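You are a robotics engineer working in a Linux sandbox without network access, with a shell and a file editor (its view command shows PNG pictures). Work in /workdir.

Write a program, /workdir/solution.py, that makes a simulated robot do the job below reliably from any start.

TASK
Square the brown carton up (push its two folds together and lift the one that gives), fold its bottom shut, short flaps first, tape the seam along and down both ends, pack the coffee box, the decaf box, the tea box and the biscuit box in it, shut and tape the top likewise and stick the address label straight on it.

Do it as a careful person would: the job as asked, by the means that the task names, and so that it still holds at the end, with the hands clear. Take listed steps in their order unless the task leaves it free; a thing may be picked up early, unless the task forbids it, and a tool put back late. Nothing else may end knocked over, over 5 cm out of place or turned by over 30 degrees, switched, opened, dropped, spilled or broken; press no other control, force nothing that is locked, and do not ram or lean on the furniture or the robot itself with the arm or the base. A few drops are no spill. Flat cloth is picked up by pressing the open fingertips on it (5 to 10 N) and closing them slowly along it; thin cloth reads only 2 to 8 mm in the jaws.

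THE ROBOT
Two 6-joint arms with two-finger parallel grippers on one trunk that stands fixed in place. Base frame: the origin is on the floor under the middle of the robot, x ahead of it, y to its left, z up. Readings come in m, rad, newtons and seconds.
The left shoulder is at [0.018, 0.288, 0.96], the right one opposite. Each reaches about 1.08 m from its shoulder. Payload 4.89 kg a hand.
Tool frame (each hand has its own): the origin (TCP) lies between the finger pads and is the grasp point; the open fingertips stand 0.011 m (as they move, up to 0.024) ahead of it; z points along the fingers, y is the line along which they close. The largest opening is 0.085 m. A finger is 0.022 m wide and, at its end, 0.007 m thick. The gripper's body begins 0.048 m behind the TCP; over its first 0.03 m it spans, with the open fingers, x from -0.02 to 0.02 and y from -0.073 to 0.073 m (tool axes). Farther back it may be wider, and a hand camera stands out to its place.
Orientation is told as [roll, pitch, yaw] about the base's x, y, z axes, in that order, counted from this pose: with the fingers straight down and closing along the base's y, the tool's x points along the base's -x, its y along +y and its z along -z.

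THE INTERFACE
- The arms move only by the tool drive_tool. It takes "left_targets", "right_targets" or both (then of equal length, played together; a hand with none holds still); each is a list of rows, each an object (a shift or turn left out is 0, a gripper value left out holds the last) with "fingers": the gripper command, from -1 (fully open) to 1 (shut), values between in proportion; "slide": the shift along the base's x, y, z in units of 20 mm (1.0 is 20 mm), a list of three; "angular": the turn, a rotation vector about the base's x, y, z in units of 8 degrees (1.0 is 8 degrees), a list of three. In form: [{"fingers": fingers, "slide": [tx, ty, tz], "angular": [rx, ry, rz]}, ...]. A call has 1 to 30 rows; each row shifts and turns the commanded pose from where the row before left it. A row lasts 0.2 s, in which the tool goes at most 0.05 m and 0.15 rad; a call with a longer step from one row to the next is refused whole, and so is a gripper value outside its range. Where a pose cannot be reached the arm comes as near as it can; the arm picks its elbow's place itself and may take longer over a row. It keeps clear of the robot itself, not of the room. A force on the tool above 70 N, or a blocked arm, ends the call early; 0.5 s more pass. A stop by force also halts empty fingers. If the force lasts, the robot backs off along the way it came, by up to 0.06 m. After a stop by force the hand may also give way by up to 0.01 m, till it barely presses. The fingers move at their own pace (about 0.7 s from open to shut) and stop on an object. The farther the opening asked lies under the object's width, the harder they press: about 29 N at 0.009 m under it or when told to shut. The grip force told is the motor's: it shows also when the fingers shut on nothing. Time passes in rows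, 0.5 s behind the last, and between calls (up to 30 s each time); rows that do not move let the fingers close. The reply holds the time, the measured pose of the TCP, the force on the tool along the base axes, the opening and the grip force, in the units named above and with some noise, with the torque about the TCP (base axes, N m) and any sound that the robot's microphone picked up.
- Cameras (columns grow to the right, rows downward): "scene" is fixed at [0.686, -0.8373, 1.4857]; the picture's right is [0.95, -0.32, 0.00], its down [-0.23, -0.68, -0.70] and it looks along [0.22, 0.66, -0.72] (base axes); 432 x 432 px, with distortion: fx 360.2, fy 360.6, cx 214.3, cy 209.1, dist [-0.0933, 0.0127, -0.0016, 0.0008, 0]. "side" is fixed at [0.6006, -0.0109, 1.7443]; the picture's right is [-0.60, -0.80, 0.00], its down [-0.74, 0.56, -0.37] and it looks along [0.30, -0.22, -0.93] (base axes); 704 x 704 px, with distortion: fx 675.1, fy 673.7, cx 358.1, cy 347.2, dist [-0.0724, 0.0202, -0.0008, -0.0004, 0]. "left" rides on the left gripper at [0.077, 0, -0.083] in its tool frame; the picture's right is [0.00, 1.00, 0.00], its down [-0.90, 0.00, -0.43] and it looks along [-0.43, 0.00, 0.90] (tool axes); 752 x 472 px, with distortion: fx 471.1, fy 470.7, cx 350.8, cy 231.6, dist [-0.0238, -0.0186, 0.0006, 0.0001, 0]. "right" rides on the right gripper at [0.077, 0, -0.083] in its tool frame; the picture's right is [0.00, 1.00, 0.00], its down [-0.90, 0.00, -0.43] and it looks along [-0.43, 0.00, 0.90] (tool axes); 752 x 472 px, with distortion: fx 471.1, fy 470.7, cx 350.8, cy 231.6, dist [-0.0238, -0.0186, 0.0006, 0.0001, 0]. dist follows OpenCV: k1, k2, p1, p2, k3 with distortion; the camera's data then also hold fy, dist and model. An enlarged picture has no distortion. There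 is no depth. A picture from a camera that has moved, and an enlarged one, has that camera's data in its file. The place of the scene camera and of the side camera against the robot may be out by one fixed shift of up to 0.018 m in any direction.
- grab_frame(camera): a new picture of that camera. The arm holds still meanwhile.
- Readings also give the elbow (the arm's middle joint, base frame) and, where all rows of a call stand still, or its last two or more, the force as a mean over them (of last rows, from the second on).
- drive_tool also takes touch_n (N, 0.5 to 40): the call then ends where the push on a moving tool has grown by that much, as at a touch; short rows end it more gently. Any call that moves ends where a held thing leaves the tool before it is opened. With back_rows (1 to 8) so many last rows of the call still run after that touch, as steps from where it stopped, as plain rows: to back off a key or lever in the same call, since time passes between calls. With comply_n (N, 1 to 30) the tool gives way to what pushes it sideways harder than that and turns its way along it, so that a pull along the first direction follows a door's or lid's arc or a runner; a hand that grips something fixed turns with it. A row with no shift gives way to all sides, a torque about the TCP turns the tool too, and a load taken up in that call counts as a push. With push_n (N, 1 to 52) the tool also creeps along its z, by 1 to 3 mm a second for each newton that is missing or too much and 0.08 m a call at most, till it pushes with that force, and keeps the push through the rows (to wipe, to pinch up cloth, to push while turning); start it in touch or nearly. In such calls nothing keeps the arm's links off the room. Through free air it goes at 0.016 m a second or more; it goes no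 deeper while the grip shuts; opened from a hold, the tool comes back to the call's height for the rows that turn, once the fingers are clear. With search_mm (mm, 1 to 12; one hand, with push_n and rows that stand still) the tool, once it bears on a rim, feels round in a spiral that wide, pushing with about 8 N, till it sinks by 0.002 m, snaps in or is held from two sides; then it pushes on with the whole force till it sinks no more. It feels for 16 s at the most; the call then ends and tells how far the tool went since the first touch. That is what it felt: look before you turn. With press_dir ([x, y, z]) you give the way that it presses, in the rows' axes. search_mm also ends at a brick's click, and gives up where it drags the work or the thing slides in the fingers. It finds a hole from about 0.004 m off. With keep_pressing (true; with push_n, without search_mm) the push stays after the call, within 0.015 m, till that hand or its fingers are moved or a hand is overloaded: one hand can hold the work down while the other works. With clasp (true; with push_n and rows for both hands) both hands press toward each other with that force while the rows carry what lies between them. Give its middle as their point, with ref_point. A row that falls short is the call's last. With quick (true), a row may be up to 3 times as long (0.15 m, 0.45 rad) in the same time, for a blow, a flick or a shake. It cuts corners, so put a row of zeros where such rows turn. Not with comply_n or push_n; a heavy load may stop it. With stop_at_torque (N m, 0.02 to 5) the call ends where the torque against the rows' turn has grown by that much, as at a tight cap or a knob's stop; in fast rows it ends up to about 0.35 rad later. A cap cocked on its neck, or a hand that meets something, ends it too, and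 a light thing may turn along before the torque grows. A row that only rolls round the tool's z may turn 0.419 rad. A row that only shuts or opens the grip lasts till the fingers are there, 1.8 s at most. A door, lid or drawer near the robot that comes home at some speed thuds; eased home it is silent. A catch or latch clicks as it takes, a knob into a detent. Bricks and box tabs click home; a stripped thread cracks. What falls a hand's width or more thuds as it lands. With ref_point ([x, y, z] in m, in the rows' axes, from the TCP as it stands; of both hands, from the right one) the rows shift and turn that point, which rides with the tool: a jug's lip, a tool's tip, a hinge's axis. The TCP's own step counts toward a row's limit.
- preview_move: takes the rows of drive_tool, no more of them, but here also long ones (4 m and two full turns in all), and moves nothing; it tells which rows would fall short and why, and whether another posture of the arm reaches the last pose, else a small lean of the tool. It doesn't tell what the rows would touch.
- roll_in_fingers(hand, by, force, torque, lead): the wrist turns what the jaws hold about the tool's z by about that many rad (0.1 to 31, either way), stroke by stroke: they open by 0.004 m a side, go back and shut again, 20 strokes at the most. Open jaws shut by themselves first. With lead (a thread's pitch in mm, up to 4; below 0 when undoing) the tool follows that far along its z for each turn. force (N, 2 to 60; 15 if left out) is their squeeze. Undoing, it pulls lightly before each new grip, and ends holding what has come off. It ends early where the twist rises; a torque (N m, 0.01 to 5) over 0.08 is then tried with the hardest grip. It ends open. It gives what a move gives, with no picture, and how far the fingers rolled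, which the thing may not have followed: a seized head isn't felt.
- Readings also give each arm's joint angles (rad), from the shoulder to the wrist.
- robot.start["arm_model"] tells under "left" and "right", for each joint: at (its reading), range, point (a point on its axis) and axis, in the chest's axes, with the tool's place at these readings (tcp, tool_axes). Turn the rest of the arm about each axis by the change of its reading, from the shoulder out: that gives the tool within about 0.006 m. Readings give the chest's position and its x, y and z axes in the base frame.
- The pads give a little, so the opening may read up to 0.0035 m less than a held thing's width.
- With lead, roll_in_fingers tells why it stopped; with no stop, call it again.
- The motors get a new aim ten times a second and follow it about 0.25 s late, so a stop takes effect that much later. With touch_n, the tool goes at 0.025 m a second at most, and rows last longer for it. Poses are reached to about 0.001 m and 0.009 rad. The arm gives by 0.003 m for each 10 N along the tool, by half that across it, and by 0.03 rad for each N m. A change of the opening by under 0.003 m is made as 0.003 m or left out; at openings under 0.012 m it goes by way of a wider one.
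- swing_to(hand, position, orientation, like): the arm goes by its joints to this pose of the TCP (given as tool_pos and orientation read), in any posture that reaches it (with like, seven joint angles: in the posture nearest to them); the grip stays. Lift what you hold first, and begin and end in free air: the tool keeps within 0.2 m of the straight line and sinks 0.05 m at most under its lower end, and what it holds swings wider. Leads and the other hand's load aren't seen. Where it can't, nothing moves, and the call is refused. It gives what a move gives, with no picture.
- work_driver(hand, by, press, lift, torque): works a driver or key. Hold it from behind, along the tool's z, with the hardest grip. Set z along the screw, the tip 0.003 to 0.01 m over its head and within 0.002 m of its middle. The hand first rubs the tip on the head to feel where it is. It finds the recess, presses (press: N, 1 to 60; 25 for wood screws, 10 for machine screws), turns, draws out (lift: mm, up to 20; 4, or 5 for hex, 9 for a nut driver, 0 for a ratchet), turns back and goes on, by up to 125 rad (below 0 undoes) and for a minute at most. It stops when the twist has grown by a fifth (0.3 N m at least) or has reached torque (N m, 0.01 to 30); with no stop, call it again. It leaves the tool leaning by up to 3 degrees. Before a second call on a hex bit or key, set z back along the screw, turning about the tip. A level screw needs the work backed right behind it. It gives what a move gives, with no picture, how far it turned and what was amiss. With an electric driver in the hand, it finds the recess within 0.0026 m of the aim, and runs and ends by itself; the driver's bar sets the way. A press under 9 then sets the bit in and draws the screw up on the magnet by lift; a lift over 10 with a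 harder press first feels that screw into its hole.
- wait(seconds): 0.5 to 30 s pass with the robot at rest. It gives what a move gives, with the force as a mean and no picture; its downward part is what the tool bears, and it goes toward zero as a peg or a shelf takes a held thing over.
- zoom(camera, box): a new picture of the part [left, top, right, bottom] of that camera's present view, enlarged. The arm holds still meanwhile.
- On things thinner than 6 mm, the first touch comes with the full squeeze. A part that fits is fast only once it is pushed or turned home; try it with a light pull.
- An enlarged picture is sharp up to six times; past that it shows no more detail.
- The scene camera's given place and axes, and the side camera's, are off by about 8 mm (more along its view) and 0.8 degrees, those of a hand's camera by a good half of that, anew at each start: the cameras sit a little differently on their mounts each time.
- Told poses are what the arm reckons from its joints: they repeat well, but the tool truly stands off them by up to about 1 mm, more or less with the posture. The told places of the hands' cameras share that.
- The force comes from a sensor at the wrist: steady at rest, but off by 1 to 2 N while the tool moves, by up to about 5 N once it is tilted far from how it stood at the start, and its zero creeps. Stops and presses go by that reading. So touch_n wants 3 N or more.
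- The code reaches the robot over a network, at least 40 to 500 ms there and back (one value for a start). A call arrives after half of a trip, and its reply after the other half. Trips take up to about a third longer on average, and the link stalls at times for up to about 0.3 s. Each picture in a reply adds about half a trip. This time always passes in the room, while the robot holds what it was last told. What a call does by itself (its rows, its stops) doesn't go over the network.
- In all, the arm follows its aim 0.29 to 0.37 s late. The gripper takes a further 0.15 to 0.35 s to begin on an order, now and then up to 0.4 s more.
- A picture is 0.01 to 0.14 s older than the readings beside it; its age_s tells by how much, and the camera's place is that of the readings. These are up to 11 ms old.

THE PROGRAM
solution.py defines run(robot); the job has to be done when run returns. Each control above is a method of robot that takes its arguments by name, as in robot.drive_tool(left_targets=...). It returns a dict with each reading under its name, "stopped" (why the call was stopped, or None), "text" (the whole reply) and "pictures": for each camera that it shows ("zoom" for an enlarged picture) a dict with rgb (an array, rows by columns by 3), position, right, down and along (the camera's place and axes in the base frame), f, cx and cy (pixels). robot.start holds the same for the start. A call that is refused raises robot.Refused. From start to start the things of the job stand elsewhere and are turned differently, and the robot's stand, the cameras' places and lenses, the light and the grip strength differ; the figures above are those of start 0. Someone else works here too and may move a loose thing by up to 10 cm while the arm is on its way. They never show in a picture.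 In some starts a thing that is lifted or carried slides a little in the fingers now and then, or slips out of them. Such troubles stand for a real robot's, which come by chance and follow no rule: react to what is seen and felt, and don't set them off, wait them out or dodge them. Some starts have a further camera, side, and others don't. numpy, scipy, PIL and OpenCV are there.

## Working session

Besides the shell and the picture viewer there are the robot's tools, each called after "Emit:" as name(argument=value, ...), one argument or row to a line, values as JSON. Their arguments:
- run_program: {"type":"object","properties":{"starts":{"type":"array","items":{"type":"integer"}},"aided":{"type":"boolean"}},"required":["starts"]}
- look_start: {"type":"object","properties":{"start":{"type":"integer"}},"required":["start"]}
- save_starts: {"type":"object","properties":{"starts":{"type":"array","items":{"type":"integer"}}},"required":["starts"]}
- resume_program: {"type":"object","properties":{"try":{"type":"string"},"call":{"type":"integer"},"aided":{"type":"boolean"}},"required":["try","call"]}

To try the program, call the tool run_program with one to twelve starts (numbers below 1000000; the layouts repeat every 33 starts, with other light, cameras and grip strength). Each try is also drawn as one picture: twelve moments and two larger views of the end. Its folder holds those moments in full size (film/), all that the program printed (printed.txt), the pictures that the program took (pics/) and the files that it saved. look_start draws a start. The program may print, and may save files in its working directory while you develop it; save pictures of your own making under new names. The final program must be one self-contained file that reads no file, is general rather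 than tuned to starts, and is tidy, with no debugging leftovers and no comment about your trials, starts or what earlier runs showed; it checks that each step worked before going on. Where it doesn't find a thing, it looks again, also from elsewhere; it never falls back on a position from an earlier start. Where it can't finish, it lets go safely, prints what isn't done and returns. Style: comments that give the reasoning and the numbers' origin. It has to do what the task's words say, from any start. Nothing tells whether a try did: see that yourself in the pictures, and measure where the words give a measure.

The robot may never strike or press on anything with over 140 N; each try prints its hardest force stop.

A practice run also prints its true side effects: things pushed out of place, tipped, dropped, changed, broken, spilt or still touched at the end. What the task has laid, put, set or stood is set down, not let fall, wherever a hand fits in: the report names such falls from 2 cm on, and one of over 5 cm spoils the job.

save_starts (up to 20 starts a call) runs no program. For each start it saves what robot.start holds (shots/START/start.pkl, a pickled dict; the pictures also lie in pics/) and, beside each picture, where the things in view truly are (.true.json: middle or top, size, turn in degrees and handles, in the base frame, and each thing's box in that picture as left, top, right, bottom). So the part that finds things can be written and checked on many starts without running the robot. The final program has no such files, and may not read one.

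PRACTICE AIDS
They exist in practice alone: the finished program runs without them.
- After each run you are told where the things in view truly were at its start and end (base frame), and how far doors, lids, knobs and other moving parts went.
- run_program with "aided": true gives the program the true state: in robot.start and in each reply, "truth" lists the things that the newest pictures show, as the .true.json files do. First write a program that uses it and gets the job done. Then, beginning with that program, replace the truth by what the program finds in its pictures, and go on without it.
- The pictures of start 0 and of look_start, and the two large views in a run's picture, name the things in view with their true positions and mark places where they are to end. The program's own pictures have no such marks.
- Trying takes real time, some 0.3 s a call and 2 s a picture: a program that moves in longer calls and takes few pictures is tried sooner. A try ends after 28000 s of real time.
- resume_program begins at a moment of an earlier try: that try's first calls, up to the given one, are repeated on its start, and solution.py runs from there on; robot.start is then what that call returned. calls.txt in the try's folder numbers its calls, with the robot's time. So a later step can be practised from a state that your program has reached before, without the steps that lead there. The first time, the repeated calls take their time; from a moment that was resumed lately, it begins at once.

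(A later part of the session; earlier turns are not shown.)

Emit:
run_program(
  starts=[56,429,430,431,434,435,437,438,440,441,443,445],
)

```text
start 56: the program ran to its end; ended at 1133 s after 384 calls; force stops 0; side effects: none; picture: runs/069_start56/film.png
truly, at the start (base frame, m): brown carton middle [0.77, -0.205, 0.742], turned -90.0 degrees; coffee box middle [0.665, -0.005, 0.761], turned -86.0 degrees; brown carton inside top [0.725, -0.205, 0.818], turned -90.0 degrees; decaf box middle [0.692, 0.114, 0.761], turned 28.0 degrees; tea box middle [0.784, -0.03, 0.76], turned -175.0 degrees; biscuit box middle [0.82, 0.146, 0.759], turned 52.0 degrees; address label middle [0.933, 0.02, 0.815], turned -90.0 degrees; brown carton back bottom flap middle [0.681, -0.355, 0.751], turned to 0.0 degrees (shut 90.0, open 0.0); brown carton front bottom flap middle [0.681, -0.205, 0.742], turned to 0.0 degrees (shut 90.0, open 0.0); brown carton right bottom flap middle [0.685, -0.39, 0.744], turned to -0.0 degrees (shut 90.0, open 0.0); brown carton left bottom flap middle [0.685, -0.17, 0.748], turned to 0.0 degrees (shut 90.0, open 0.0); brown carton back wall middle [0.77, -0.355, 0.751], turned to 178.0 degrees (shut 90.0, open 0.0); brown carton right wall middle [0.77, -0.39, 0.744], turned to 2.0 degrees (shut 90.0, open 0.0); brown carton left wall middle [0.77, -0.17, 0.748], turned to 2.0 degrees (shut 90.0, open 0.0); brown carton back top flap middle [0.859, -0.355, 0.751], turned to 0.0 degrees (shut 90.0, open 0.0); brown carton front top flap middle [0.859, -0.205, 0.742], turned to 0.0 degrees (shut 90.0, open 0.0)
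truly, at the end (base frame, m): brown carton middle [0.75, -0.143, 0.792], turned -70.0 degrees; coffee box middle [0.66, -0.12, 0.768], turned 110.0 degrees; brown carton inside top [0.678, -0.17, 0.748], turned -70.0 degrees; decaf box middle [0.693, -0.215, 0.768], turned -70.0 degrees; tea box middle [0.66, -0.124, 0.809], turned -70.0 degrees; biscuit box middle [0.694, -0.216, 0.808], turned 110.0 degrees; address label middle [0.644, -0.186, 0.845], turned -160.0 degrees; brown carton back top flap middle [0.642, -0.185, 0.843], turned to 90.1 degrees (shut 90.0, open 0.0); brown carton right top flap middle [0.703, -0.24, 0.839], turned to 89.8 degrees (shut 90.0, open 0.0); brown carton back wall middle [0.606, -0.198, 0.792], turned to 90.9 degrees (shut 90.0, open 0.0)
truly, parts that move: brown carton back bottom flap turns from 90 (shut) to 0 (open) degrees: 0 at the start, -0.5 to 90.3 on the way, 90 at the end; brown carton front bottom flap turns from 90 (shut) to 0 (open) degrees: 0 at the start, -0.1 to 90.3 on the way, 90 at the end; brown carton right bottom flap turns from 90 (shut) to 0 (open) degrees: -0 at the start, -0 to 124.6 on the way, 89.7 at the end; brown carton left bottom flap turns from 90 (shut) to 0 (open) degrees: 0 at the start, 0 to 128.2 on the way, 89.7 at the end; brown carton back wall turns from 90 (shut) to 0 (open) degrees: 178 at the start, 82.6 to 178 on the way, 90.9 at the end; brown carton right wall turns from 90 (shut) to 0 (open) degrees: 2 at the start, 2 to 97.4 on the way, 89.1 at the end; brown carton left wall turns from 90 (shut) to 0 (open) degrees: 2 at the start, 2 to 97.4 on the way, 89.1 at the end; brown carton back top flap turns from 90 (shut) to 0 (open) degrees: 0 at the start, 0 to 90.3 on the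 way, 90.1 at the end
All steps are done.

start 429: the program ran to its end; ended at 1153 s after 398 calls; force stops 0; side effects: none; picture: runs/069_start429/film.png
truly, at the start (base frame, m): brown carton middle [0.836, -0.292, 0.742], turned -63.0 degrees; coffee box middle [0.737, -0.089, 0.761], turned 99.0 degrees; brown carton inside top [0.796, -0.312, 0.818], turned -63.0 degrees; decaf box middle [0.922, 0.162, 0.761], turned 30.0 degrees; tea box middle [0.834, -0.088, 0.76], turned -24.0 degrees; biscuit box middle [0.715, 0.05, 0.759], turned 2.0 degrees; address label middle [1.008, -0.134, 0.815], turned -95.0 degrees; brown carton left bottom flap middle [0.744, -0.299, 0.748], turned to 0.0 degrees (shut 90.0, open 0.0); brown carton front bottom flap middle [0.756, -0.332, 0.742], turned to 0.0 degrees (shut 90.0, open 0.0); brown carton back bottom flap middle [0.824, -0.466, 0.751], turned to 0.0 degrees (shut 90.0, open 0.0); brown carton right bottom flap middle [0.843, -0.496, 0.744], turned to -0.0 degrees (shut 90.0, open 0.0); brown carton left wall middle [0.82, -0.261, 0.748], turned to 2.0 degrees (shut 90.0, open 0.0); brown carton back wall middle [0.903, -0.426, 0.751], turned to 178.0 degrees (shut 90.0, open 0.0); brown carton left top flap middle [0.896, -0.223, 0.748], turned to 0.0 degrees (shut 90.0, open 0.0); brown carton front top flap middle [0.915, -0.252, 0.742], turned to 0.0 degrees (shut 90.0, open 0.0); red tape gun middle [0.88, -0.624, 0.769], turned -3.0 degrees
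truly, at the end (base frame, m): brown carton middle [0.802, -0.231, 0.793], turned -69.0 degrees; coffee box middle [0.713, -0.212, 0.768], turned -69.0 degrees; brown carton inside top [0.731, -0.258, 0.748], turned -69.0 degrees; decaf box middle [0.748, -0.305, 0.768], turned -70.0 degrees; tea box middle [0.714, -0.214, 0.809], turned 111.0 degrees; biscuit box middle [0.749, -0.305, 0.808], turned -70.0 degrees; address label middle [0.699, -0.276, 0.845], turned -159.0 degrees; brown carton back top flap middle [0.695, -0.274, 0.843], turned to 90.1 degrees (shut 90.0, open 0.0); brown carton back wall middle [0.66, -0.288, 0.792], turned to 91.1 degrees (shut 90.0, open 0.0); brown carton right top flap middle [0.757, -0.329, 0.839], turned to 89.8 degrees (shut 90.0, open 0.0); brown carton left top flap middle [0.705, -0.19, 0.839], turned to 89.8 degrees (shut 90.0, open 0.0)
truly, parts that move: brown carton left bottom flap turns from 90 (shut) to 0 (open) degrees: 0 at the start, 0 to 124.5 on the way, 89.7 at the end; brown carton front bottom flap turns from 90 (shut) to 0 (open) degrees: 0 at the start, 0 to 90.3 on the way, 89.9 at the end; brown carton back bottom flap turns from 90 (shut) to 0 (open) degrees: 0 at the start, -0.5 to 90.3 on the way, 89.9 at the end; brown carton right bottom flap turns from 90 (shut) to 0 (open) degrees: -0 at the start, -0 to 128 on the way, 89.7 at the end; brown carton left wall turns from 90 (shut) to 0 (open) degrees: 2 at the start, 2 to 97.2 on the way, 88.9 at the end; brown carton back wall turns from 90 (shut) to 0 (open) degrees: 178 at the start, 82.8 to 178 on the way, 91.1 at the end; brown carton left top flap turns from 90 (shut) to 0 (open) degrees: 0 at the start, 0 to 90 on the way, 89.8 at the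 end; brown carton front top flap turns from 90 (shut) to 0 (open) degrees: 0 at the start, -0.5 to 90.3 on the way, 90.1 at the end
All steps are done.

start 430: the program ran to its end; ended at 1032 s after 377 calls; force stops 0; side effects: none; picture: runs/069_start430/film.png
truly, at the start (base frame, m): brown carton middle [0.706, -0.086, 0.742], turned -94.0 degrees; coffee box middle [0.554, 0.192, 0.761], turned -170.0 degrees; brown carton inside top [0.662, -0.083, 0.818], turned -94.0 degrees; decaf box middle [0.641, 0.32, 0.761], turned 138.0 degrees; tea box middle [0.65, 0.103, 0.76], turned -99.0 degrees; biscuit box middle [0.775, 0.206, 0.759], turned -93.0 degrees; address label middle [0.893, 0.075, 0.815], turned -101.0 degrees; brown carton back wall middle [0.695, -0.236, 0.751], turned to 178.0 degrees (shut 90.0, open 0.0); brown carton back top flap middle [0.783, -0.243, 0.751], turned to 0.0 degrees (shut 90.0, open 0.0); brown carton back bottom flap middle [0.606, -0.229, 0.751], turned to 0.0 degrees (shut 90.0, open 0.0); red tape gun middle [0.675, -0.492, 0.769], turned 2.0 degrees; brown carton front top flap middle [0.795, -0.093, 0.742], turned to 0.0 degrees (shut 90.0, open 0.0); brown carton front bottom flap middle [0.618, -0.079, 0.742], turned to 0.0 degrees (shut 90.0, open 0.0); brown carton left wall middle [0.709, -0.051, 0.748], turned to 2.0 degrees (shut 90.0, open 0.0); brown carton left top flap middle [0.794, -0.058, 0.748], turned to 0.0 degrees (shut 90.0, open 0.0); brown carton left bottom flap middle [0.624, -0.045, 0.748], turned to 0.0 degrees (shut 90.0, open 0.0)
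truly, at the end (base frame, m): brown carton middle [0.653, -0.079, 0.792], turned -70.0 degrees; coffee box middle [0.566, -0.059, 0.768], turned -70.0 degrees; brown carton inside top [0.581, -0.105, 0.748], turned -70.0 degrees; decaf box middle [0.599, -0.153, 0.768], turned 110.0 degrees; tea box middle [0.565, -0.061, 0.809], turned -70.0 degrees; biscuit box middle [0.599, -0.154, 0.808], turned -70.0 degrees; address label middle [0.547, -0.121, 0.845], turned -161.0 degrees; brown carton right top flap middle [0.606, -0.175, 0.839], turned to 89.8 degrees (shut 90.0, open 0.0); brown carton back top flap middle [0.545, -0.12, 0.843], turned to 90.1 degrees (shut 90.0, open 0.0); brown carton right wall middle [0.619, -0.211, 0.792], turned to 89.2 degrees (shut 90.0, open 0.0); red tape gun middle [0.678, -0.492, 0.769], turned 2.0 degrees
truly, parts that move: brown carton back wall turns from 90 (shut) to 0 (open) degrees: 178 at the start, 53.1 to 178 on the way, 90.8 at the end; brown carton back top flap turns from 90 (shut) to 0 (open) degrees: 0 at the start, 0 to 90.3 on the way, 90.1 at the end; brown carton back bottom flap turns from 90 (shut) to 0 (open) degrees: 0 at the start, 0 to 90.3 on the way, 90 at the end; brown carton front top flap turns from 90 (shut) to 0 (open) degrees: 0 at the start, -0.1 to 90.3 on the way, 90.1 at the end; brown carton front bottom flap turns from 90 (shut) to 0 (open) degrees: 0 at the start, -0.1 to 90.3 on the way, 90 at the end; brown carton left wall turns from 90 (shut) to 0 (open) degrees: 2 at the start, 2 to 126.9 on the way, 89.2 at the end; brown carton left top flap turns from 90 (shut) to 0 (open) degrees: 0 at the start, 0 to 90 on the way, 89.8 at the end; brown carton left bottom flap turns from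 90 (shut) to 0 (open) degrees: 0 at the start, 0 to 126.3 on the way, 89.7 at the end
All steps are done.

start 431: the program ran to its end; ended at 1073 s after 371 calls; force stops 0; side effects: none; picture: runs/069_start431/film.png
truly, at the start (base frame, m): brown carton middle [0.759, -0.152, 0.742], turned -94.0 degrees; coffee box middle [0.669, 0.132, 0.761], turned 81.0 degrees; brown carton inside top [0.715, -0.149, 0.818], turned -94.0 degrees; decaf box middle [0.658, 0.277, 0.761], turned -172.0 degrees; tea box middle [0.779, 0.213, 0.76], turned -52.0 degrees; biscuit box middle [0.775, 0.052, 0.759], turned -114.0 degrees; address label middle [0.943, 0.042, 0.815], turned -84.0 degrees; brown carton back bottom flap middle [0.66, -0.295, 0.751], turned to 0.0 degrees (shut 90.0, open 0.0); brown carton front bottom flap middle [0.671, -0.146, 0.742], turned to 0.0 degrees (shut 90.0, open 0.0); brown carton left bottom flap middle [0.677, -0.111, 0.748], turned to 0.0 degrees (shut 90.0, open 0.0); brown carton back wall middle [0.749, -0.302, 0.751], turned to 178.0 degrees (shut 90.0, open 0.0); brown carton left wall middle [0.762, -0.117, 0.748], turned to 2.0 degrees (shut 90.0, open 0.0)
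truly, at the end (base frame, m): brown carton middle [0.749, -0.15, 0.792], turned -71.0 degrees; coffee box middle [0.659, -0.128, 0.768], turned 109.0 degrees; brown carton inside top [0.677, -0.175, 0.748], turned -71.0 degrees; decaf box middle [0.693, -0.226, 0.768], turned 108.0 degrees; tea box middle [0.66, -0.13, 0.809], turned 109.0 degrees; biscuit box middle [0.693, -0.224, 0.808], turned 109.0 degrees; address label middle [0.645, -0.19, 0.845], turned -161.0 degrees; brown carton back top flap middle [0.641, -0.19, 0.843], turned to 90.1 degrees (shut 90.0, open 0.0); brown carton right top flap middle [0.7, -0.246, 0.839], turned to 89.8 degrees (shut 90.0, open 0.0); brown carton back wall middle [0.605, -0.202, 0.792], turned to 91.0 degrees (shut 90.0, open 0.0); brown carton right wall middle [0.713, -0.282, 0.792], turned to 89.0 degrees (shut 90.0, open 0.0)
truly, parts that move: brown carton back bottom flap turns from 90 (shut) to 0 (open) degrees: 0 at the start, -0.5 to 90.3 on the way, 90 at the end; brown carton front bottom flap turns from 90 (shut) to 0 (open) degrees: 0 at the start, -0.1 to 90.3 on the way, 90 at the end; brown carton left bottom flap turns from 90 (shut) to 0 (open) degrees: 0 at the start, 0 to 129.5 on the way, 89.7 at the end; brown carton back wall turns from 90 (shut) to 0 (open) degrees: 178 at the start, 82.8 to 178 on the way, 91 at the end; brown carton left wall turns from 90 (shut) to 0 (open) degrees: 2 at the start, 2 to 97.2 on the way, 89 at the end; brown carton left top flap turns from 90 (shut) to 0 (open) degrees: 0 at the start, 0 to 90 on the way, 89.8 at the end; brown carton front top flap turns from 90 (shut) to 0 (open) degrees: 0 at the start, -0.2 to 90.3 on the way, 90.1 at the end; brown carton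 back top flap turns from 90 (shut) to 0 (open) degrees: 0 at the start, -0.1 to 90.3 on the way, 90.1 at the end
All steps are done.

start 434: the program ran to its end; ended at 1162 s after 398 calls; force stops 0; side effects: none; picture: runs/069_start434/film.png
truly, at the start (base frame, m): brown carton middle [0.728, -0.055, 0.742], turned -97.0 degrees; coffee box middle [0.634, 0.326, 0.761], turned 51.0 degrees; brown carton inside top [0.684, -0.05, 0.818], turned -97.0 degrees; decaf box middle [0.732, 0.151, 0.761], turned 6.0 degrees; tea box middle [0.612, 0.12, 0.76], turned 166.0 degrees; biscuit box middle [0.751, 0.304, 0.759], turned 29.0 degrees; address label middle [0.916, 0.122, 0.815], turned -81.0 degrees; brown carton back wall middle [0.71, -0.204, 0.751], turned to 178.0 degrees (shut 90.0, open 0.0); brown carton right wall middle [0.705, -0.239, 0.744], turned to 2.0 degrees (shut 90.0, open 0.0); brown carton right bottom flap middle [0.621, -0.228, 0.744], turned to -0.0 degrees (shut 90.0, open 0.0); brown carton back bottom flap middle [0.621, -0.193, 0.751], turned to 0.0 degrees (shut 90.0, open 0.0); brown carton back top flap middle [0.798, -0.215, 0.751], turned to 0.0 degrees (shut 90.0, open 0.0); brown carton front bottom flap middle [0.64, -0.044, 0.742], turned to 0.0 degrees (shut 90.0, open 0.0); red tape gun middle [0.838, -0.448, 0.769], turned 24.0 degrees; brown carton front top flap middle [0.816, -0.066, 0.742], turned to 0.0 degrees (shut 90.0, open 0.0); brown carton left wall middle [0.732, -0.02, 0.748], turned to 2.0 degrees (shut 90.0, open 0.0)
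truly, at the end (base frame, m): brown carton middle [0.701, -0.061, 0.793], turned -69.0 degrees; coffee box middle [0.608, -0.043, 0.768], turned 109.0 degrees; brown carton inside top [0.63, -0.088, 0.748], turned -69.0 degrees; decaf box middle [0.643, -0.137, 0.768], turned -71.0 degrees; tea box middle [0.61, -0.044, 0.809], turned -72.0 degrees; biscuit box middle [0.643, -0.138, 0.808], turned -71.0 degrees; address label middle [0.598, -0.107, 0.845], turned -156.0 degrees; brown carton right top flap middle [0.656, -0.159, 0.839], turned to 89.8 degrees (shut 90.0, open 0.0)
truly, parts that move: brown carton back wall turns from 90 (shut) to 0 (open) degrees: 178 at the start, 72.7 to 178 on the way, 91.1 at the end; brown carton right wall turns from 90 (shut) to 0 (open) degrees: 2 at the start, 2 to 107.3 on the way, 88.9 at the end; brown carton right bottom flap turns from 90 (shut) to 0 (open) degrees: -0 at the start, -0 to 132.3 on the way, 89.7 at the end; brown carton back bottom flap turns from 90 (shut) to 0 (open) degrees: 0 at the start, -0.7 to 90.3 on the way, 89.9 at the end; brown carton back top flap turns from 90 (shut) to 0 (open) degrees: 0 at the start, 0 to 90.3 on the way, 90.1 at the end; brown carton front bottom flap turns from 90 (shut) to 0 (open) degrees: 0 at the start, 0 to 90.3 on the way, 89.9 at the end; brown carton front top flap turns from 90 (shut) to 0 (open) degrees: 0 at the start, -0.8 to 90.3 on the way, 90.1 at the end; brown carton left wall turns from 90 (shut) to 0 (open) degrees: 2 at the start, 2 to 107.3 on the way, 88.9 at the end
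Could not shut and tape the bottom: the right hand has lost what it carried.
All steps are done.

start 435: the program ran to its end; ended at 1052 s after 380 calls; force stops 0; side effects: none; picture: runs/069_start435/film.png
truly, at the start (base frame, m): brown carton middle [0.747, -0.163, 0.742], turned -94.0 degrees; coffee box middle [0.71, 0.072, 0.761], turned 29.0 degrees; brown carton inside top [0.703, -0.16, 0.818], turned -94.0 degrees; decaf box middle [1.057, 0.191, 0.761], turned -94.0 degrees; tea box middle [0.731, 0.269, 0.76], turned -33.0 degrees; biscuit box middle [0.823, 0.152, 0.759], turned 99.0 degrees; address label middle [0.961, 0.057, 0.815], turned -103.0 degrees; brown carton back bottom flap middle [0.648, -0.306, 0.751], turned to 0.0 degrees (shut 90.0, open 0.0); brown carton back wall middle [0.737, -0.313, 0.751], turned to 178.0 degrees (shut 90.0, open 0.0); brown carton front bottom flap middle [0.659, -0.157, 0.742], turned to 0.0 degrees (shut 90.0, open 0.0); brown carton back top flap middle [0.826, -0.319, 0.751], turned to 0.0 degrees (shut 90.0, open 0.0); brown carton left bottom flap middle [0.665, -0.122, 0.748], turned to 0.0 degrees (shut 90.0, open 0.0); brown carton left wall middle [0.75, -0.128, 0.748], turned to 2.0 degrees (shut 90.0, open 0.0); brown carton front top flap middle [0.836, -0.169, 0.742], turned to 0.0 degrees (shut 90.0, open 0.0); brown carton left top flap middle [0.835, -0.134, 0.748], turned to 0.0 degrees (shut 90.0, open 0.0); red tape gun middle [0.87, -0.551, 0.769], turned 31.0 degrees
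truly, at the end (base frame, m): brown carton middle [0.803, -0.09, 0.792], turned -69.0 degrees; coffee box middle [0.714, -0.074, 0.768], turned 111.0 degrees; brown carton inside top [0.732, -0.117, 0.748], turned -69.0 degrees; decaf box middle [0.751, -0.169, 0.768], turned -69.0 degrees; tea box middle [0.715, -0.076, 0.809], turned 112.0 degrees; biscuit box middle [0.75, -0.167, 0.808], turned 111.0 degrees; address label middle [0.698, -0.132, 0.845], turned -159.0 degrees
truly, parts that move: brown carton back bottom flap turns from 90 (shut) to 0 (open) degrees: 0 at the start, -0.6 to 90.3 on the way, 90 at the end; brown carton back wall turns from 90 (shut) to 0 (open) degrees: 178 at the start, 65.3 to 178 on the way, 91 at the end; brown carton front bottom flap turns from 90 (shut) to 0 (open) degrees: 0 at the start, -0.2 to 90.3 on the way, 90 at the end; brown carton back top flap turns from 90 (shut) to 0 (open) degrees: 0 at the start, 0 to 90.3 on the way, 90.1 at the end; brown carton left bottom flap turns from 90 (shut) to 0 (open) degrees: 0 at the start, 0 to 124.1 on the way, 89.7 at the end; brown carton left wall turns from 90 (shut) to 0 (open) degrees: 2 at the start, 2 to 114.7 on the way, 89 at the end; brown carton front top flap turns from 90 (shut) to 0 (open) degrees: 0 at the start, -0.6 to 90.3 on the way, 90.1 at the end; brown carton left top flap turns from 90 (shut) to 0 (open) degrees: 0 at the start, 0 to 90 on the way, 89.8 at the end
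All steps are done.

start 437: the program ran to its end; ended at 994 s after 357 calls; force stops 0; side effects: none; picture: runs/069_start437/film.png
truly, at the start (base frame, m): brown carton middle [0.756, -0.195, 0.742], turned -94.0 degrees; coffee box middle [0.895, 0.176, 0.761], turned -3.0 degrees; brown carton inside top [0.712, -0.192, 0.818], turned -94.0 degrees; decaf box middle [0.759, 0.237, 0.761], turned -168.0 degrees; tea box middle [0.777, -0.013, 0.76], turned 119.0 degrees; biscuit box middle [0.665, 0.154, 0.759], turned -88.0 degrees; address label middle [0.921, -0.01, 0.815], turned -105.0 degrees; brown carton back bottom flap middle [0.658, -0.339, 0.751], turned to 0.0 degrees (shut 90.0, open 0.0); brown carton back wall middle [0.747, -0.344, 0.751], turned to 178.0 degrees (shut 90.0, open 0.0); brown carton front bottom flap middle [0.668, -0.189, 0.742], turned to 0.0 degrees (shut 90.0, open 0.0); brown carton left bottom flap middle [0.674, -0.154, 0.748], turned to 0.0 degrees (shut 90.0, open 0.0); brown carton left wall middle [0.759, -0.16, 0.748], turned to 2.0 degrees (shut 90.0, open 0.0); brown carton back top flap middle [0.835, -0.35, 0.751], turned to 0.0 degrees (shut 90.0, open 0.0); brown carton front top flap middle [0.845, -0.2, 0.742], turned to 0.0 degrees (shut 90.0, open 0.0); brown carton left top flap middle [0.843, -0.165, 0.748], turned to 0.0 degrees (shut 90.0, open 0.0); red tape gun middle [0.779, -0.645, 0.769], turned 24.0 degrees
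truly, at the end (base frame, m): brown carton middle [0.751, -0.144, 0.793], turned -70.0 degrees; coffee box middle [0.661, -0.128, 0.768], turned 111.0 degrees; brown carton inside top [0.679, -0.171, 0.748], turned -70.0 degrees; decaf box middle [0.695, -0.222, 0.768], turned 110.0 degrees; tea box middle [0.661, -0.128, 0.809], turned -70.0 degrees; biscuit box middle [0.695, -0.22, 0.808], turned 110.0 degrees; address label middle [0.645, -0.19, 0.845], turned -159.0 degrees; brown carton back top flap middle [0.643, -0.186, 0.843], turned to 90.1 degrees (shut 90.0, open 0.0); brown carton right top flap middle [0.704, -0.241, 0.839], turned to 89.8 degrees (shut 90.0, open 0.0); brown carton back wall middle [0.608, -0.2, 0.792], turned to 91.0 degrees (shut 90.0, open 0.0)
truly, parts that move: brown carton back bottom flap turns from 90 (shut) to 0 (open) degrees: 0 at the start, -0.5 to 90.3 on the way, 90 at the end; brown carton back wall turns from 90 (shut) to 0 (open) degrees: 178 at the start, 67.5 to 178 on the way, 91 at the end; brown carton front bottom flap turns from 90 (shut) to 0 (open) degrees: 0 at the start, 0 to 90.3 on the way, 90 at the end; brown carton left bottom flap turns from 90 (shut) to 0 (open) degrees: 0 at the start, 0 to 123 on the way, 89.7 at the end; brown carton left wall turns from 90 (shut) to 0 (open) degrees: 2 at the start, 2 to 112.5 on the way, 89 at the end; brown carton back top flap turns from 90 (shut) to 0 (open) degrees: 0 at the start, 0 to 90.3 on the way, 90.1 at the end; brown carton front top flap turns from 90 (shut) to 0 (open) degrees: 0 at the start, -0.3 to 90.3 on the way, 90.1 at the end; brown carton left top flap turns from 90 (shut) to 0 (open) degrees: 0 at the start, 0 to 90 on the way, 89.8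 at the end
All steps are done.

start 438: the program ran to its end; ended at 1691 s after 538 calls; force stops 0; side effects: none; picture: runs/069_start438/film.png
truly, at the start (base frame, m): brown carton middle [0.777, -0.192, 0.742], turned -75.0 degrees; coffee box middle [0.679, 0.074, 0.761], turned -37.0 degrees; brown carton inside top [0.734, -0.204, 0.818], turned -75.0 degrees; decaf box middle [0.708, 0.208, 0.761], turned 103.0 degrees; tea box middle [0.813, 0.031, 0.76], turned -77.0 degrees; biscuit box middle [0.856, 0.123, 0.759], turned 164.0 degrees; address label middle [0.991, 0.025, 0.815], turned -108.0 degrees; brown carton front bottom flap middle [0.691, -0.216, 0.742], turned to 0.0 degrees (shut 90.0, open 0.0); brown carton left bottom flap middle [0.685, -0.181, 0.748], turned to 0.0 degrees (shut 90.0, open 0.0); brown carton back bottom flap middle [0.731, -0.36, 0.751], turned to 0.0 degrees (shut 90.0, open 0.0); brown carton right bottom flap middle [0.744, -0.393, 0.744], turned to -0.0 degrees (shut 90.0, open 0.0); brown carton left wall middle [0.767, -0.158, 0.748], turned to 2.0 degrees (shut 90.0, open 0.0); brown carton back wall middle [0.816, -0.336, 0.751], turned to 178.0 degrees (shut 90.0, open 0.0); brown carton left top flap middle [0.849, -0.135, 0.748], turned to 0.0 degrees (shut 90.0, open 0.0); brown carton front top flap middle [0.862, -0.168, 0.742], turned to 0.0 degrees (shut 90.0, open 0.0); brown carton back top flap middle [0.902, -0.313, 0.751], turned to 0.0 degrees (shut 90.0, open 0.0)
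truly, at the end (base frame, m): brown carton middle [0.753, -0.144, 0.792], turned -70.0 degrees; coffee box middle [0.666, -0.126, 0.768], turned 110.0 degrees; brown carton inside top [0.68, -0.169, 0.748], turned -70.0 degrees; decaf box middle [0.698, -0.217, 0.768], turned -69.0 degrees; tea box middle [0.665, -0.131, 0.809], turned 110.0 degrees; biscuit box middle [0.697, -0.22, 0.808], turned 110.0 degrees; address label middle [0.644, -0.187, 0.845], turned -160.0 degrees; brown carton back top flap middle [0.645, -0.184, 0.843], turned to 90.1 degrees (shut 90.0, open 0.0); brown carton right top flap middle [0.705, -0.24, 0.839], turned to 89.8 degrees (shut 90.0, open 0.0); brown carton back wall middle [0.609, -0.197, 0.792], turned to 90.9 degrees (shut 90.0, open 0.0)
truly, parts that move: brown carton front bottom flap turns from 90 (shut) to 0 (open) degrees: 0 at the start, 0 to 90.3 on the way, 90 at the end; brown carton left bottom flap turns from 90 (shut) to 0 (open) degrees: 0 at the start, 0 to 130.5 on the way, 89.7 at the end; brown carton back bottom flap turns from 90 (shut) to 0 (open) degrees: 0 at the start, -0.6 to 90.3 on the way, 90 at the end; brown carton right bottom flap turns from 90 (shut) to 0 (open) degrees: -0 at the start, -0 to 123.8 on the way, 89.7 at the end; brown carton left wall turns from 90 (shut) to 0 (open) degrees: 2 at the start, 2 to 97 on the way, 89.1 at the end; brown carton back wall turns from 90 (shut) to 0 (open) degrees: 178 at the start, 83 to 178 on the way, 90.9 at the end; brown carton left top flap turns from 90 (shut) to 0 (open) degrees: 0 at the start, 0 to 90 on the way, 89.8 at the end; brown carton front top flap turns from 90 (shut) to 0 (open) degrees: 0 at the start, -0.2 to 90.3 on the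 way, 90.1 at the end
Could not pack the boxes: the tea box could not be packed.
Could not pack the boxes: the tea box could not be packed.
All steps are done.

start 440: the program ran to its end; ended at 1125 s after 382 calls; force stops 0; side effects: none; picture: runs/069_start440/film.png
truly, at the start (base frame, m): brown carton middle [0.781, -0.275, 0.742], turned -101.0 degrees; coffee box middle [0.658, -0.048, 0.761], turned -92.0 degrees; brown carton inside top [0.737, -0.267, 0.818], turned -101.0 degrees; decaf box middle [0.726, 0.2, 0.761], turned -146.0 degrees; tea box middle [0.663, 0.056, 0.76], turned -159.0 degrees; biscuit box middle [0.759, -0.061, 0.759], turned 119.0 degrees; address label middle [0.922, -0.027, 0.815], turned -69.0 degrees; brown carton back bottom flap middle [0.666, -0.406, 0.751], turned to 0.0 degrees (shut 90.0, open 0.0); brown carton back wall middle [0.753, -0.422, 0.751], turned to 178.0 degrees (shut 90.0, open 0.0); brown carton back top flap middle [0.84, -0.439, 0.751], turned to 0.0 degrees (shut 90.0, open 0.0); red tape gun middle [0.779, -0.612, 0.769], turned 8.0 degrees; brown carton front bottom flap middle [0.694, -0.258, 0.742], turned to 0.0 degrees (shut 90.0, open 0.0); brown carton left bottom flap middle [0.704, -0.225, 0.748], turned to 0.0 degrees (shut 90.0, open 0.0); brown carton left wall middle [0.788, -0.241, 0.748], turned to 2.0 degrees (shut 90.0, open 0.0); brown carton front top flap middle [0.868, -0.292, 0.742], turned to 0.0 degrees (shut 90.0, open 0.0); brown carton left top flap middle [0.871, -0.256, 0.748], turned to 0.0 degrees (shut 90.0, open 0.0)
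truly, at the end (base frame, m): brown carton middle [0.752, -0.247, 0.793], turned -71.0 degrees; coffee box middle [0.665, -0.23, 0.768], turned -71.0 degrees; brown carton inside top [0.679, -0.272, 0.748], turned -71.0 degrees; decaf box middle [0.696, -0.322, 0.768], turned 109.0 degrees; tea box middle [0.663, -0.227, 0.809], turned -72.0 degrees; biscuit box middle [0.696, -0.32, 0.808], turned 109.0 degrees; address label middle [0.645, -0.285, 0.845], turned -160.0 degrees; brown carton back top flap middle [0.643, -0.287, 0.843], turned to 90.1 degrees (shut 90.0, open 0.0); brown carton right top flap middle [0.703, -0.343, 0.839], turned to 89.8 degrees (shut 90.0, open 0.0); brown carton back wall middle [0.607, -0.299, 0.792], turned to 91.0 degrees (shut 90.0, open 0.0); brown carton left top flap middle [0.656, -0.203, 0.839], turned to 89.8 degrees (shut 90.0, open 0.0); brown carton front top flap middle [0.715, -0.259, 0.843], turned to 90.1 degrees (shut 90.0, open 0.0); brown carton right wall middle [0.715, -0.379, 0.792], turned to 89.0 degrees (shut 90.0, open 0.0)
truly, parts that move: brown carton back bottom flap turns from 90 (shut) to 0 (open) degrees: 0 at the start, -0.6 to 90.3 on the way, 89.9 at the end; brown carton back wall turns from 90 (shut) to 0 (open) degrees: 178 at the start, 82.6 to 178 on the way, 91 at the end; brown carton back top flap turns from 90 (shut) to 0 (open) degrees: 0 at the start, 0 to 90.3 on the way, 90.1 at the end; brown carton front bottom flap turns from 90 (shut) to 0 (open) degrees: 0 at the start, -0.1 to 90.3 on the way, 89.9 at the end; brown carton left bottom flap turns from 90 (shut) to 0 (open) degrees: 0 at the start, 0 to 128.4 on the way, 89.7 at the end; brown carton left wall turns from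 90 (shut) to 0 (open) degrees: 2 at the start, 2 to 97.4 on the way, 89 at the end; brown carton front top flap turns from 90 (shut) to 0 (open) degrees: 0 at the start, -0.2 to 90.3 on the way, 90.1 at the end; brown carton left top flap turns from 90 (shut) to 0 (open) degrees: 0 at the start, 0 to 90 on the way, 89.8 at the end
All steps are done.

start 441: the program ran to its end; ended at 1096 s after 361 calls; force stops 0; side effects: none; picture: runs/069_start441/film.png
truly, at the start (base frame, m): brown carton middle [0.725, -0.104, 0.742], turned -15.0 degrees; coffee box middle [0.677, 0.128, 0.761], turned 11.0 degrees; brown carton inside top [0.713, -0.147, 0.818], turned -15.0 degrees; decaf box middle [0.707, 0.233, 0.761], turned -149.0 degrees; tea box middle [0.862, 0.09, 0.76], turned -71.0 degrees; biscuit box middle [0.75, 0.346, 0.759], turned 9.0 degrees; address label middle [0.937, 0.258, 0.815], turned -105.0 degrees; brown carton left bottom flap middle [0.669, -0.177, 0.748], turned to 0.0 degrees (shut 90.0, open 0.0); brown carton left wall middle [0.691, -0.095, 0.748], turned to 2.0 degrees (shut 90.0, open 0.0); brown carton front bottom flap middle [0.702, -0.19, 0.742], turned to 0.0 degrees (shut 90.0, open 0.0); brown carton left top flap middle [0.712, -0.013, 0.748], turned to 0.0 degrees (shut 90.0, open 0.0); brown carton front top flap middle [0.747, -0.018, 0.742], turned to 0.0 degrees (shut 90.0, open 0.0); brown carton back bottom flap middle [0.847, -0.228, 0.751], turned to 0.0 degrees (shut 90.0, open 0.0); brown carton back wall middle [0.87, -0.142, 0.751], turned to 178.0 degrees (shut 90.0, open 0.0); brown carton back top flap middle [0.892, -0.056, 0.751], turned to 0.0 degrees (shut 90.0, open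 0.0); brown carton right top flap middle [0.925, -0.069, 0.744], turned to -0.0 degrees (shut 90.0, open 0.0)
truly, at the end (base frame, m): brown carton middle [0.749, -0.04, 0.793], turned -71.0 degrees; coffee box middle [0.657, -0.018, 0.768], turned 109.0 degrees; brown carton inside top [0.676, -0.064, 0.748], turned -71.0 degrees; decaf box middle [0.691, -0.115, 0.768], turned 109.0 degrees; tea box middle [0.659, -0.019, 0.809], turned 109.0 degrees; biscuit box middle [0.692, -0.113, 0.808], turned -71.0 degrees; address label middle [0.642, -0.082, 0.845], turned -161.0 degrees
truly, parts that move: brown carton left bottom flap turns from 90 (shut) to 0 (open) degrees: 0 at the start, 0 to 125.4 on the way, 89.7 at the end; brown carton left wall turns from 90 (shut) to 0 (open) degrees: 2 at the start, 2 to 97.9 on the way, 89 at the end; brown carton front bottom flap turns from 90 (shut) to 0 (open) degrees: 0 at the start, -0.5 to 90.3 on the way, 90 at the end; brown carton left top flap turns from 90 (shut) to 0 (open) degrees: 0 at the start, 0 to 90 on the way, 89.8 at the end; brown carton front top flap turns from 90 (shut) to 0 (open) degrees: 0 at the start, -0.4 to 90.3 on the way, 90.1 at the end; brown carton back bottom flap turns from 90 (shut) to 0 (open) degrees: 0 at the start, -0.5 to 90.3 on the way, 90 at the end; brown carton back wall turns from 90 (shut) to 0 (open) degrees: 178 at the start, 82.1 to 178 on the way, 91 at the end; brown carton back top flap turns from 90 (shut) to 0 (open) degrees: 0 at the start, 0 to 90.3 on the way, 90.1 at the end
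All steps are done.

start 443: the program ran to its end; ended at 1094 s after 374 calls; force stops 0; side effects: none; picture: runs/069_start443/film.png
truly, at the start (base frame, m): brown carton middle [0.789, -0.194, 0.742], turned -112.0 degrees; coffee box middle [0.8, -0.002, 0.761], turned -46.0 degrees; brown carton inside top [0.748, -0.178, 0.818], turned -112.0 degrees; decaf box middle [0.644, 0.143, 0.761], turned -81.0 degrees; tea box middle [0.99, 0.138, 0.76], turned -72.0 degrees; biscuit box middle [0.753, 0.125, 0.759], turned 159.0 degrees; address label middle [0.989, -0.008, 0.815], turned -93.0 degrees; brown carton back bottom flap middle [0.651, -0.3, 0.751], turned to 0.0 degrees (shut 90.0, open 0.0); brown carton right bottom flap middle [0.641, -0.334, 0.744], turned to -0.0 degrees (shut 90.0, open 0.0); brown carton back wall middle [0.733, -0.333, 0.751], turned to 178.0 degrees (shut 90.0, open 0.0); brown carton right wall middle [0.72, -0.366, 0.744], turned to 2.0 degrees (shut 90.0, open 0.0); brown carton front bottom flap middle [0.707, -0.161, 0.742], turned to 0.0 degrees (shut 90.0, open 0.0); brown carton right top flap middle [0.799, -0.398, 0.744], turned to -0.0 degrees (shut 90.0, open 0.0); brown carton back top flap middle [0.816, -0.367, 0.751], turned to 0.0 degrees (shut 90.0, open 0.0); brown carton left bottom flap middle [0.723, -0.13, 0.748], turned to 0.0 degrees (shut 90.0, open 0.0); brown carton left wall middle [0.802, -0.162, 0.748], turned to 2.0 degrees (shut 90.0, open 0.0)
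truly, at the end (base frame, m): brown carton middle [0.751, -0.15, 0.793], turned -71.0 degrees; coffee box middle [0.661, -0.13, 0.768], turned 108.0 degrees; decaf box middle [0.693, -0.224, 0.768], turned 108.0 degrees; tea box middle [0.661, -0.129, 0.809], turned 109.0 degrees; address label middle [0.644, -0.191, 0.845], turned -161.0 degrees; brown carton back top flap middle [0.642, -0.189, 0.843], turned to 90.1 degrees (shut 90.0, open 0.0); brown carton right top flap middle [0.701, -0.246, 0.839], turned to 89.8 degrees (shut 90.0, open 0.0); brown carton back wall middle [0.606, -0.201, 0.792], turned to 91.0 degrees (shut 90.0, open 0.0)
truly, parts that move: brown carton back bottom flap turns from 90 (shut) to 0 (open) degrees: 0 at the start, -0.5 to 90.3 on the way, 89.9 at the end; brown carton right bottom flap turns from 90 (shut) to 0 (open) degrees: -0 at the start, -0 to 126.7 on the way, 89.7 at the end; brown carton back wall turns from 90 (shut) to 0 (open) degrees: 178 at the start, 82.8 to 178 on the way, 91 at the end; brown carton right wall turns from 90 (shut) to 0 (open) degrees: 2 at the start, 2 to 97.2 on the way, 89 at the end; brown carton front bottom flap turns from 90 (shut) to 0 (open) degrees: 0 at the start, 0 to 90.3 on the way, 89.9 at the end; brown carton right top flap turns from 90 (shut) to 0 (open) degrees: -0 at the start, -0 to 90 on the way, 89.8 at the end; brown carton back top flap turns from 90 (shut) to 0 (open) degrees: 0 at the start, 0 to 90.3 on the way, 90.1 at the end; brown carton left bottom flap turns from 90 (shut) to 0 (open) degrees: 0 at the start, 0 to 127 on the way, 89.7 at the end
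All steps are done.

start 445: the program ran to its end; ended at 1039 s after 379 calls; force stops 0; side effects: none; picture: runs/069_start445/film.png
truly, at the start (base frame, m): brown carton middle [0.746, -0.196, 0.742], turned -99.0 degrees; coffee box middle [0.632, 0.109, 0.761], turned -110.0 degrees; brown carton inside top [0.702, -0.188, 0.818], turned -99.0 degrees; decaf box middle [0.643, 0.306, 0.761], turned -108.0 degrees; tea box middle [0.75, 0.053, 0.76], turned 34.0 degrees; biscuit box middle [0.781, 0.265, 0.759], turned -97.0 degrees; address label middle [0.895, 0.098, 0.815], turned -117.0 degrees; brown carton front bottom flap middle [0.659, -0.181, 0.742], turned to 0.0 degrees (shut 90.0, open 0.0); brown carton left bottom flap middle [0.668, -0.147, 0.748], turned to 0.0 degrees (shut 90.0, open 0.0); brown carton back bottom flap middle [0.634, -0.329, 0.751], turned to 0.0 degrees (shut 90.0, open 0.0); brown carton left wall middle [0.752, -0.161, 0.748], turned to 2.0 degrees (shut 90.0, open 0.0); brown carton back wall middle [0.722, -0.344, 0.751], turned to 178.0 degrees (shut 90.0, open 0.0); brown carton left top flap middle [0.836, -0.175, 0.748], turned to 0.0 degrees (shut 90.0, open 0.0); brown carton front top flap middle [0.834, -0.21, 0.742], turned to 0.0 degrees (shut 90.0, open 0.0); brown carton back top flap middle [0.81, -0.358, 0.751], turned to 0.0 degrees (shut 90.0, open 0.0)
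truly, at the end (base frame, m): brown carton middle [0.701, -0.17, 0.793], turned -71.0 degrees; coffee box middle [0.61, -0.151, 0.768], turned -70.0 degrees; brown carton inside top [0.628, -0.195, 0.748], turned -71.0 degrees; decaf box middle [0.643, -0.244, 0.768], turned 110.0 degrees; tea box middle [0.611, -0.151, 0.809], turned 110.0 degrees; biscuit box middle [0.643, -0.244, 0.808], turned 110.0 degrees; address label middle [0.595, -0.212, 0.845], turned -161.0 degrees; brown carton right top flap middle [0.652, -0.266, 0.839], turned to 89.8 degrees (shut 90.0, open 0.0); brown carton back top flap middle [0.593, -0.21, 0.843], turned to 90.1 degrees (shut 90.0, open 0.0); brown carton back wall middle [0.557, -0.222, 0.792], turned to 91.0 degrees (shut 90.0, open 0.0); brown carton right wall middle [0.665, -0.302, 0.792], turned to 89.0 degrees (shut 90.0, open 0.0); brown carton front top flap middle [0.665, -0.182, 0.843], turned to 90.1 degrees (shut 90.0, open 0.0); brown carton left top flap middle [0.605, -0.126, 0.839], turned to 89.8 degrees (shut 90.0, open 0.0)
truly, parts that move: brown carton front bottom flap turns from 90 (shut) to 0 (open) degrees: 0 at the start, -0.1 to 90.3 on the way, 89.9 at the end; brown carton left bottom flap turns from 90 (shut) to 0 (open) degrees: 0 at the start, 0 to 125.4 on the way, 89.7 at the end; brown carton back bottom flap turns from 90 (shut) to 0 (open) degrees: 0 at the start, -0.4 to 90.3 on the way, 89.9 at the end; brown carton left wall turns from 90 (shut) to 0 (open) degrees: 2 at the start, 2 to 97.7 on the way, 89 at the end; brown carton back wall turns from 90 (shut) to 0 (open) degrees: 178 at the start, 82.3 to 178 on the way, 91 at the end; brown carton left top flap turns from 90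 (shut) to 0 (open) degrees: 0 at the start, 0 to 90 on the way, 89.8 at the end; brown carton front top flap turns from 90 (shut) to 0 (open) degrees: 0 at the start, -0.2 to 90.3 on the way, 90.1 at the end; brown carton back top flap turns from 90 (shut) to 0 (open) degrees: 0 at the start, 0 to 90.3 on the way, 90.1 at the end
Could not pack the boxes: the right hand has lost what it carried.
All steps are done.
```

```bash
cd /workdir; cat dev/tapes.py; python3 dev/tapes.py 069 165 10; ls runs/069_start438; ls runs/069_start438/pics | wc -l
```

```text
"""tapes.py RUNPREFIX [cell] : end views of all strips, one row per run"""
import sys,glob,json,cv2,numpy as np,os
rows=[]; cell=int(sys.argv[2]) if len(sys.argv)>2 else 230
for d in sorted(glob.glob('/workdir/runs/'+sys.argv[1]+'*')):
    ims=[]; fs=sorted(f for f in glob.glob(d+'/pics/*.json') if 'true' not in f and ('left' in f or 'right' in f))
    for f in fs:
        j=json.load(open(f)); a=j['along']; z=j['position'][2]
        if abs(a[1])>0.6 and -0.7<a[2]<-0.35 and (abs(z-1.009)<0.01 or abs(z-1.08)<0.01):
            im=cv2.imread(f[:-5]+'.png')[20:350,190:520]; ims.append(cv2.resize(im[::-1,::-1],(cell,cell),interpolation=cv2.INTER_AREA).copy())
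    fin=cv2.imread([f for f in sorted(glob.glob(d+'/pics/*.png')) if ('left' in f or 'right' in f)][-1])[:,140:612]
    ims.append(cv2.resize(fin[::-1,::-1],(cell,cell),interpolation=cv2.INTER_AREA).copy())
    for k,im in enumerate(ims): cv2.putText(im,d.split('start')[1]+f'.{k}',(3,14),0,0.5,(255,255,0),2)
    rows+=ims
cols=int(sys.argv[3]) if len(sys.argv)>3 else 10
rows+=[rows[0]*0]*(-len(rows)%cols)
cv2.imwrite('/workdir/m.png',np.vstack([np.hstack(rows[i:i+cols]) for i in range(0,len(rows),cols)]))
calls.txt
film
film.png
pics
printed.txt
solution.py
246
```

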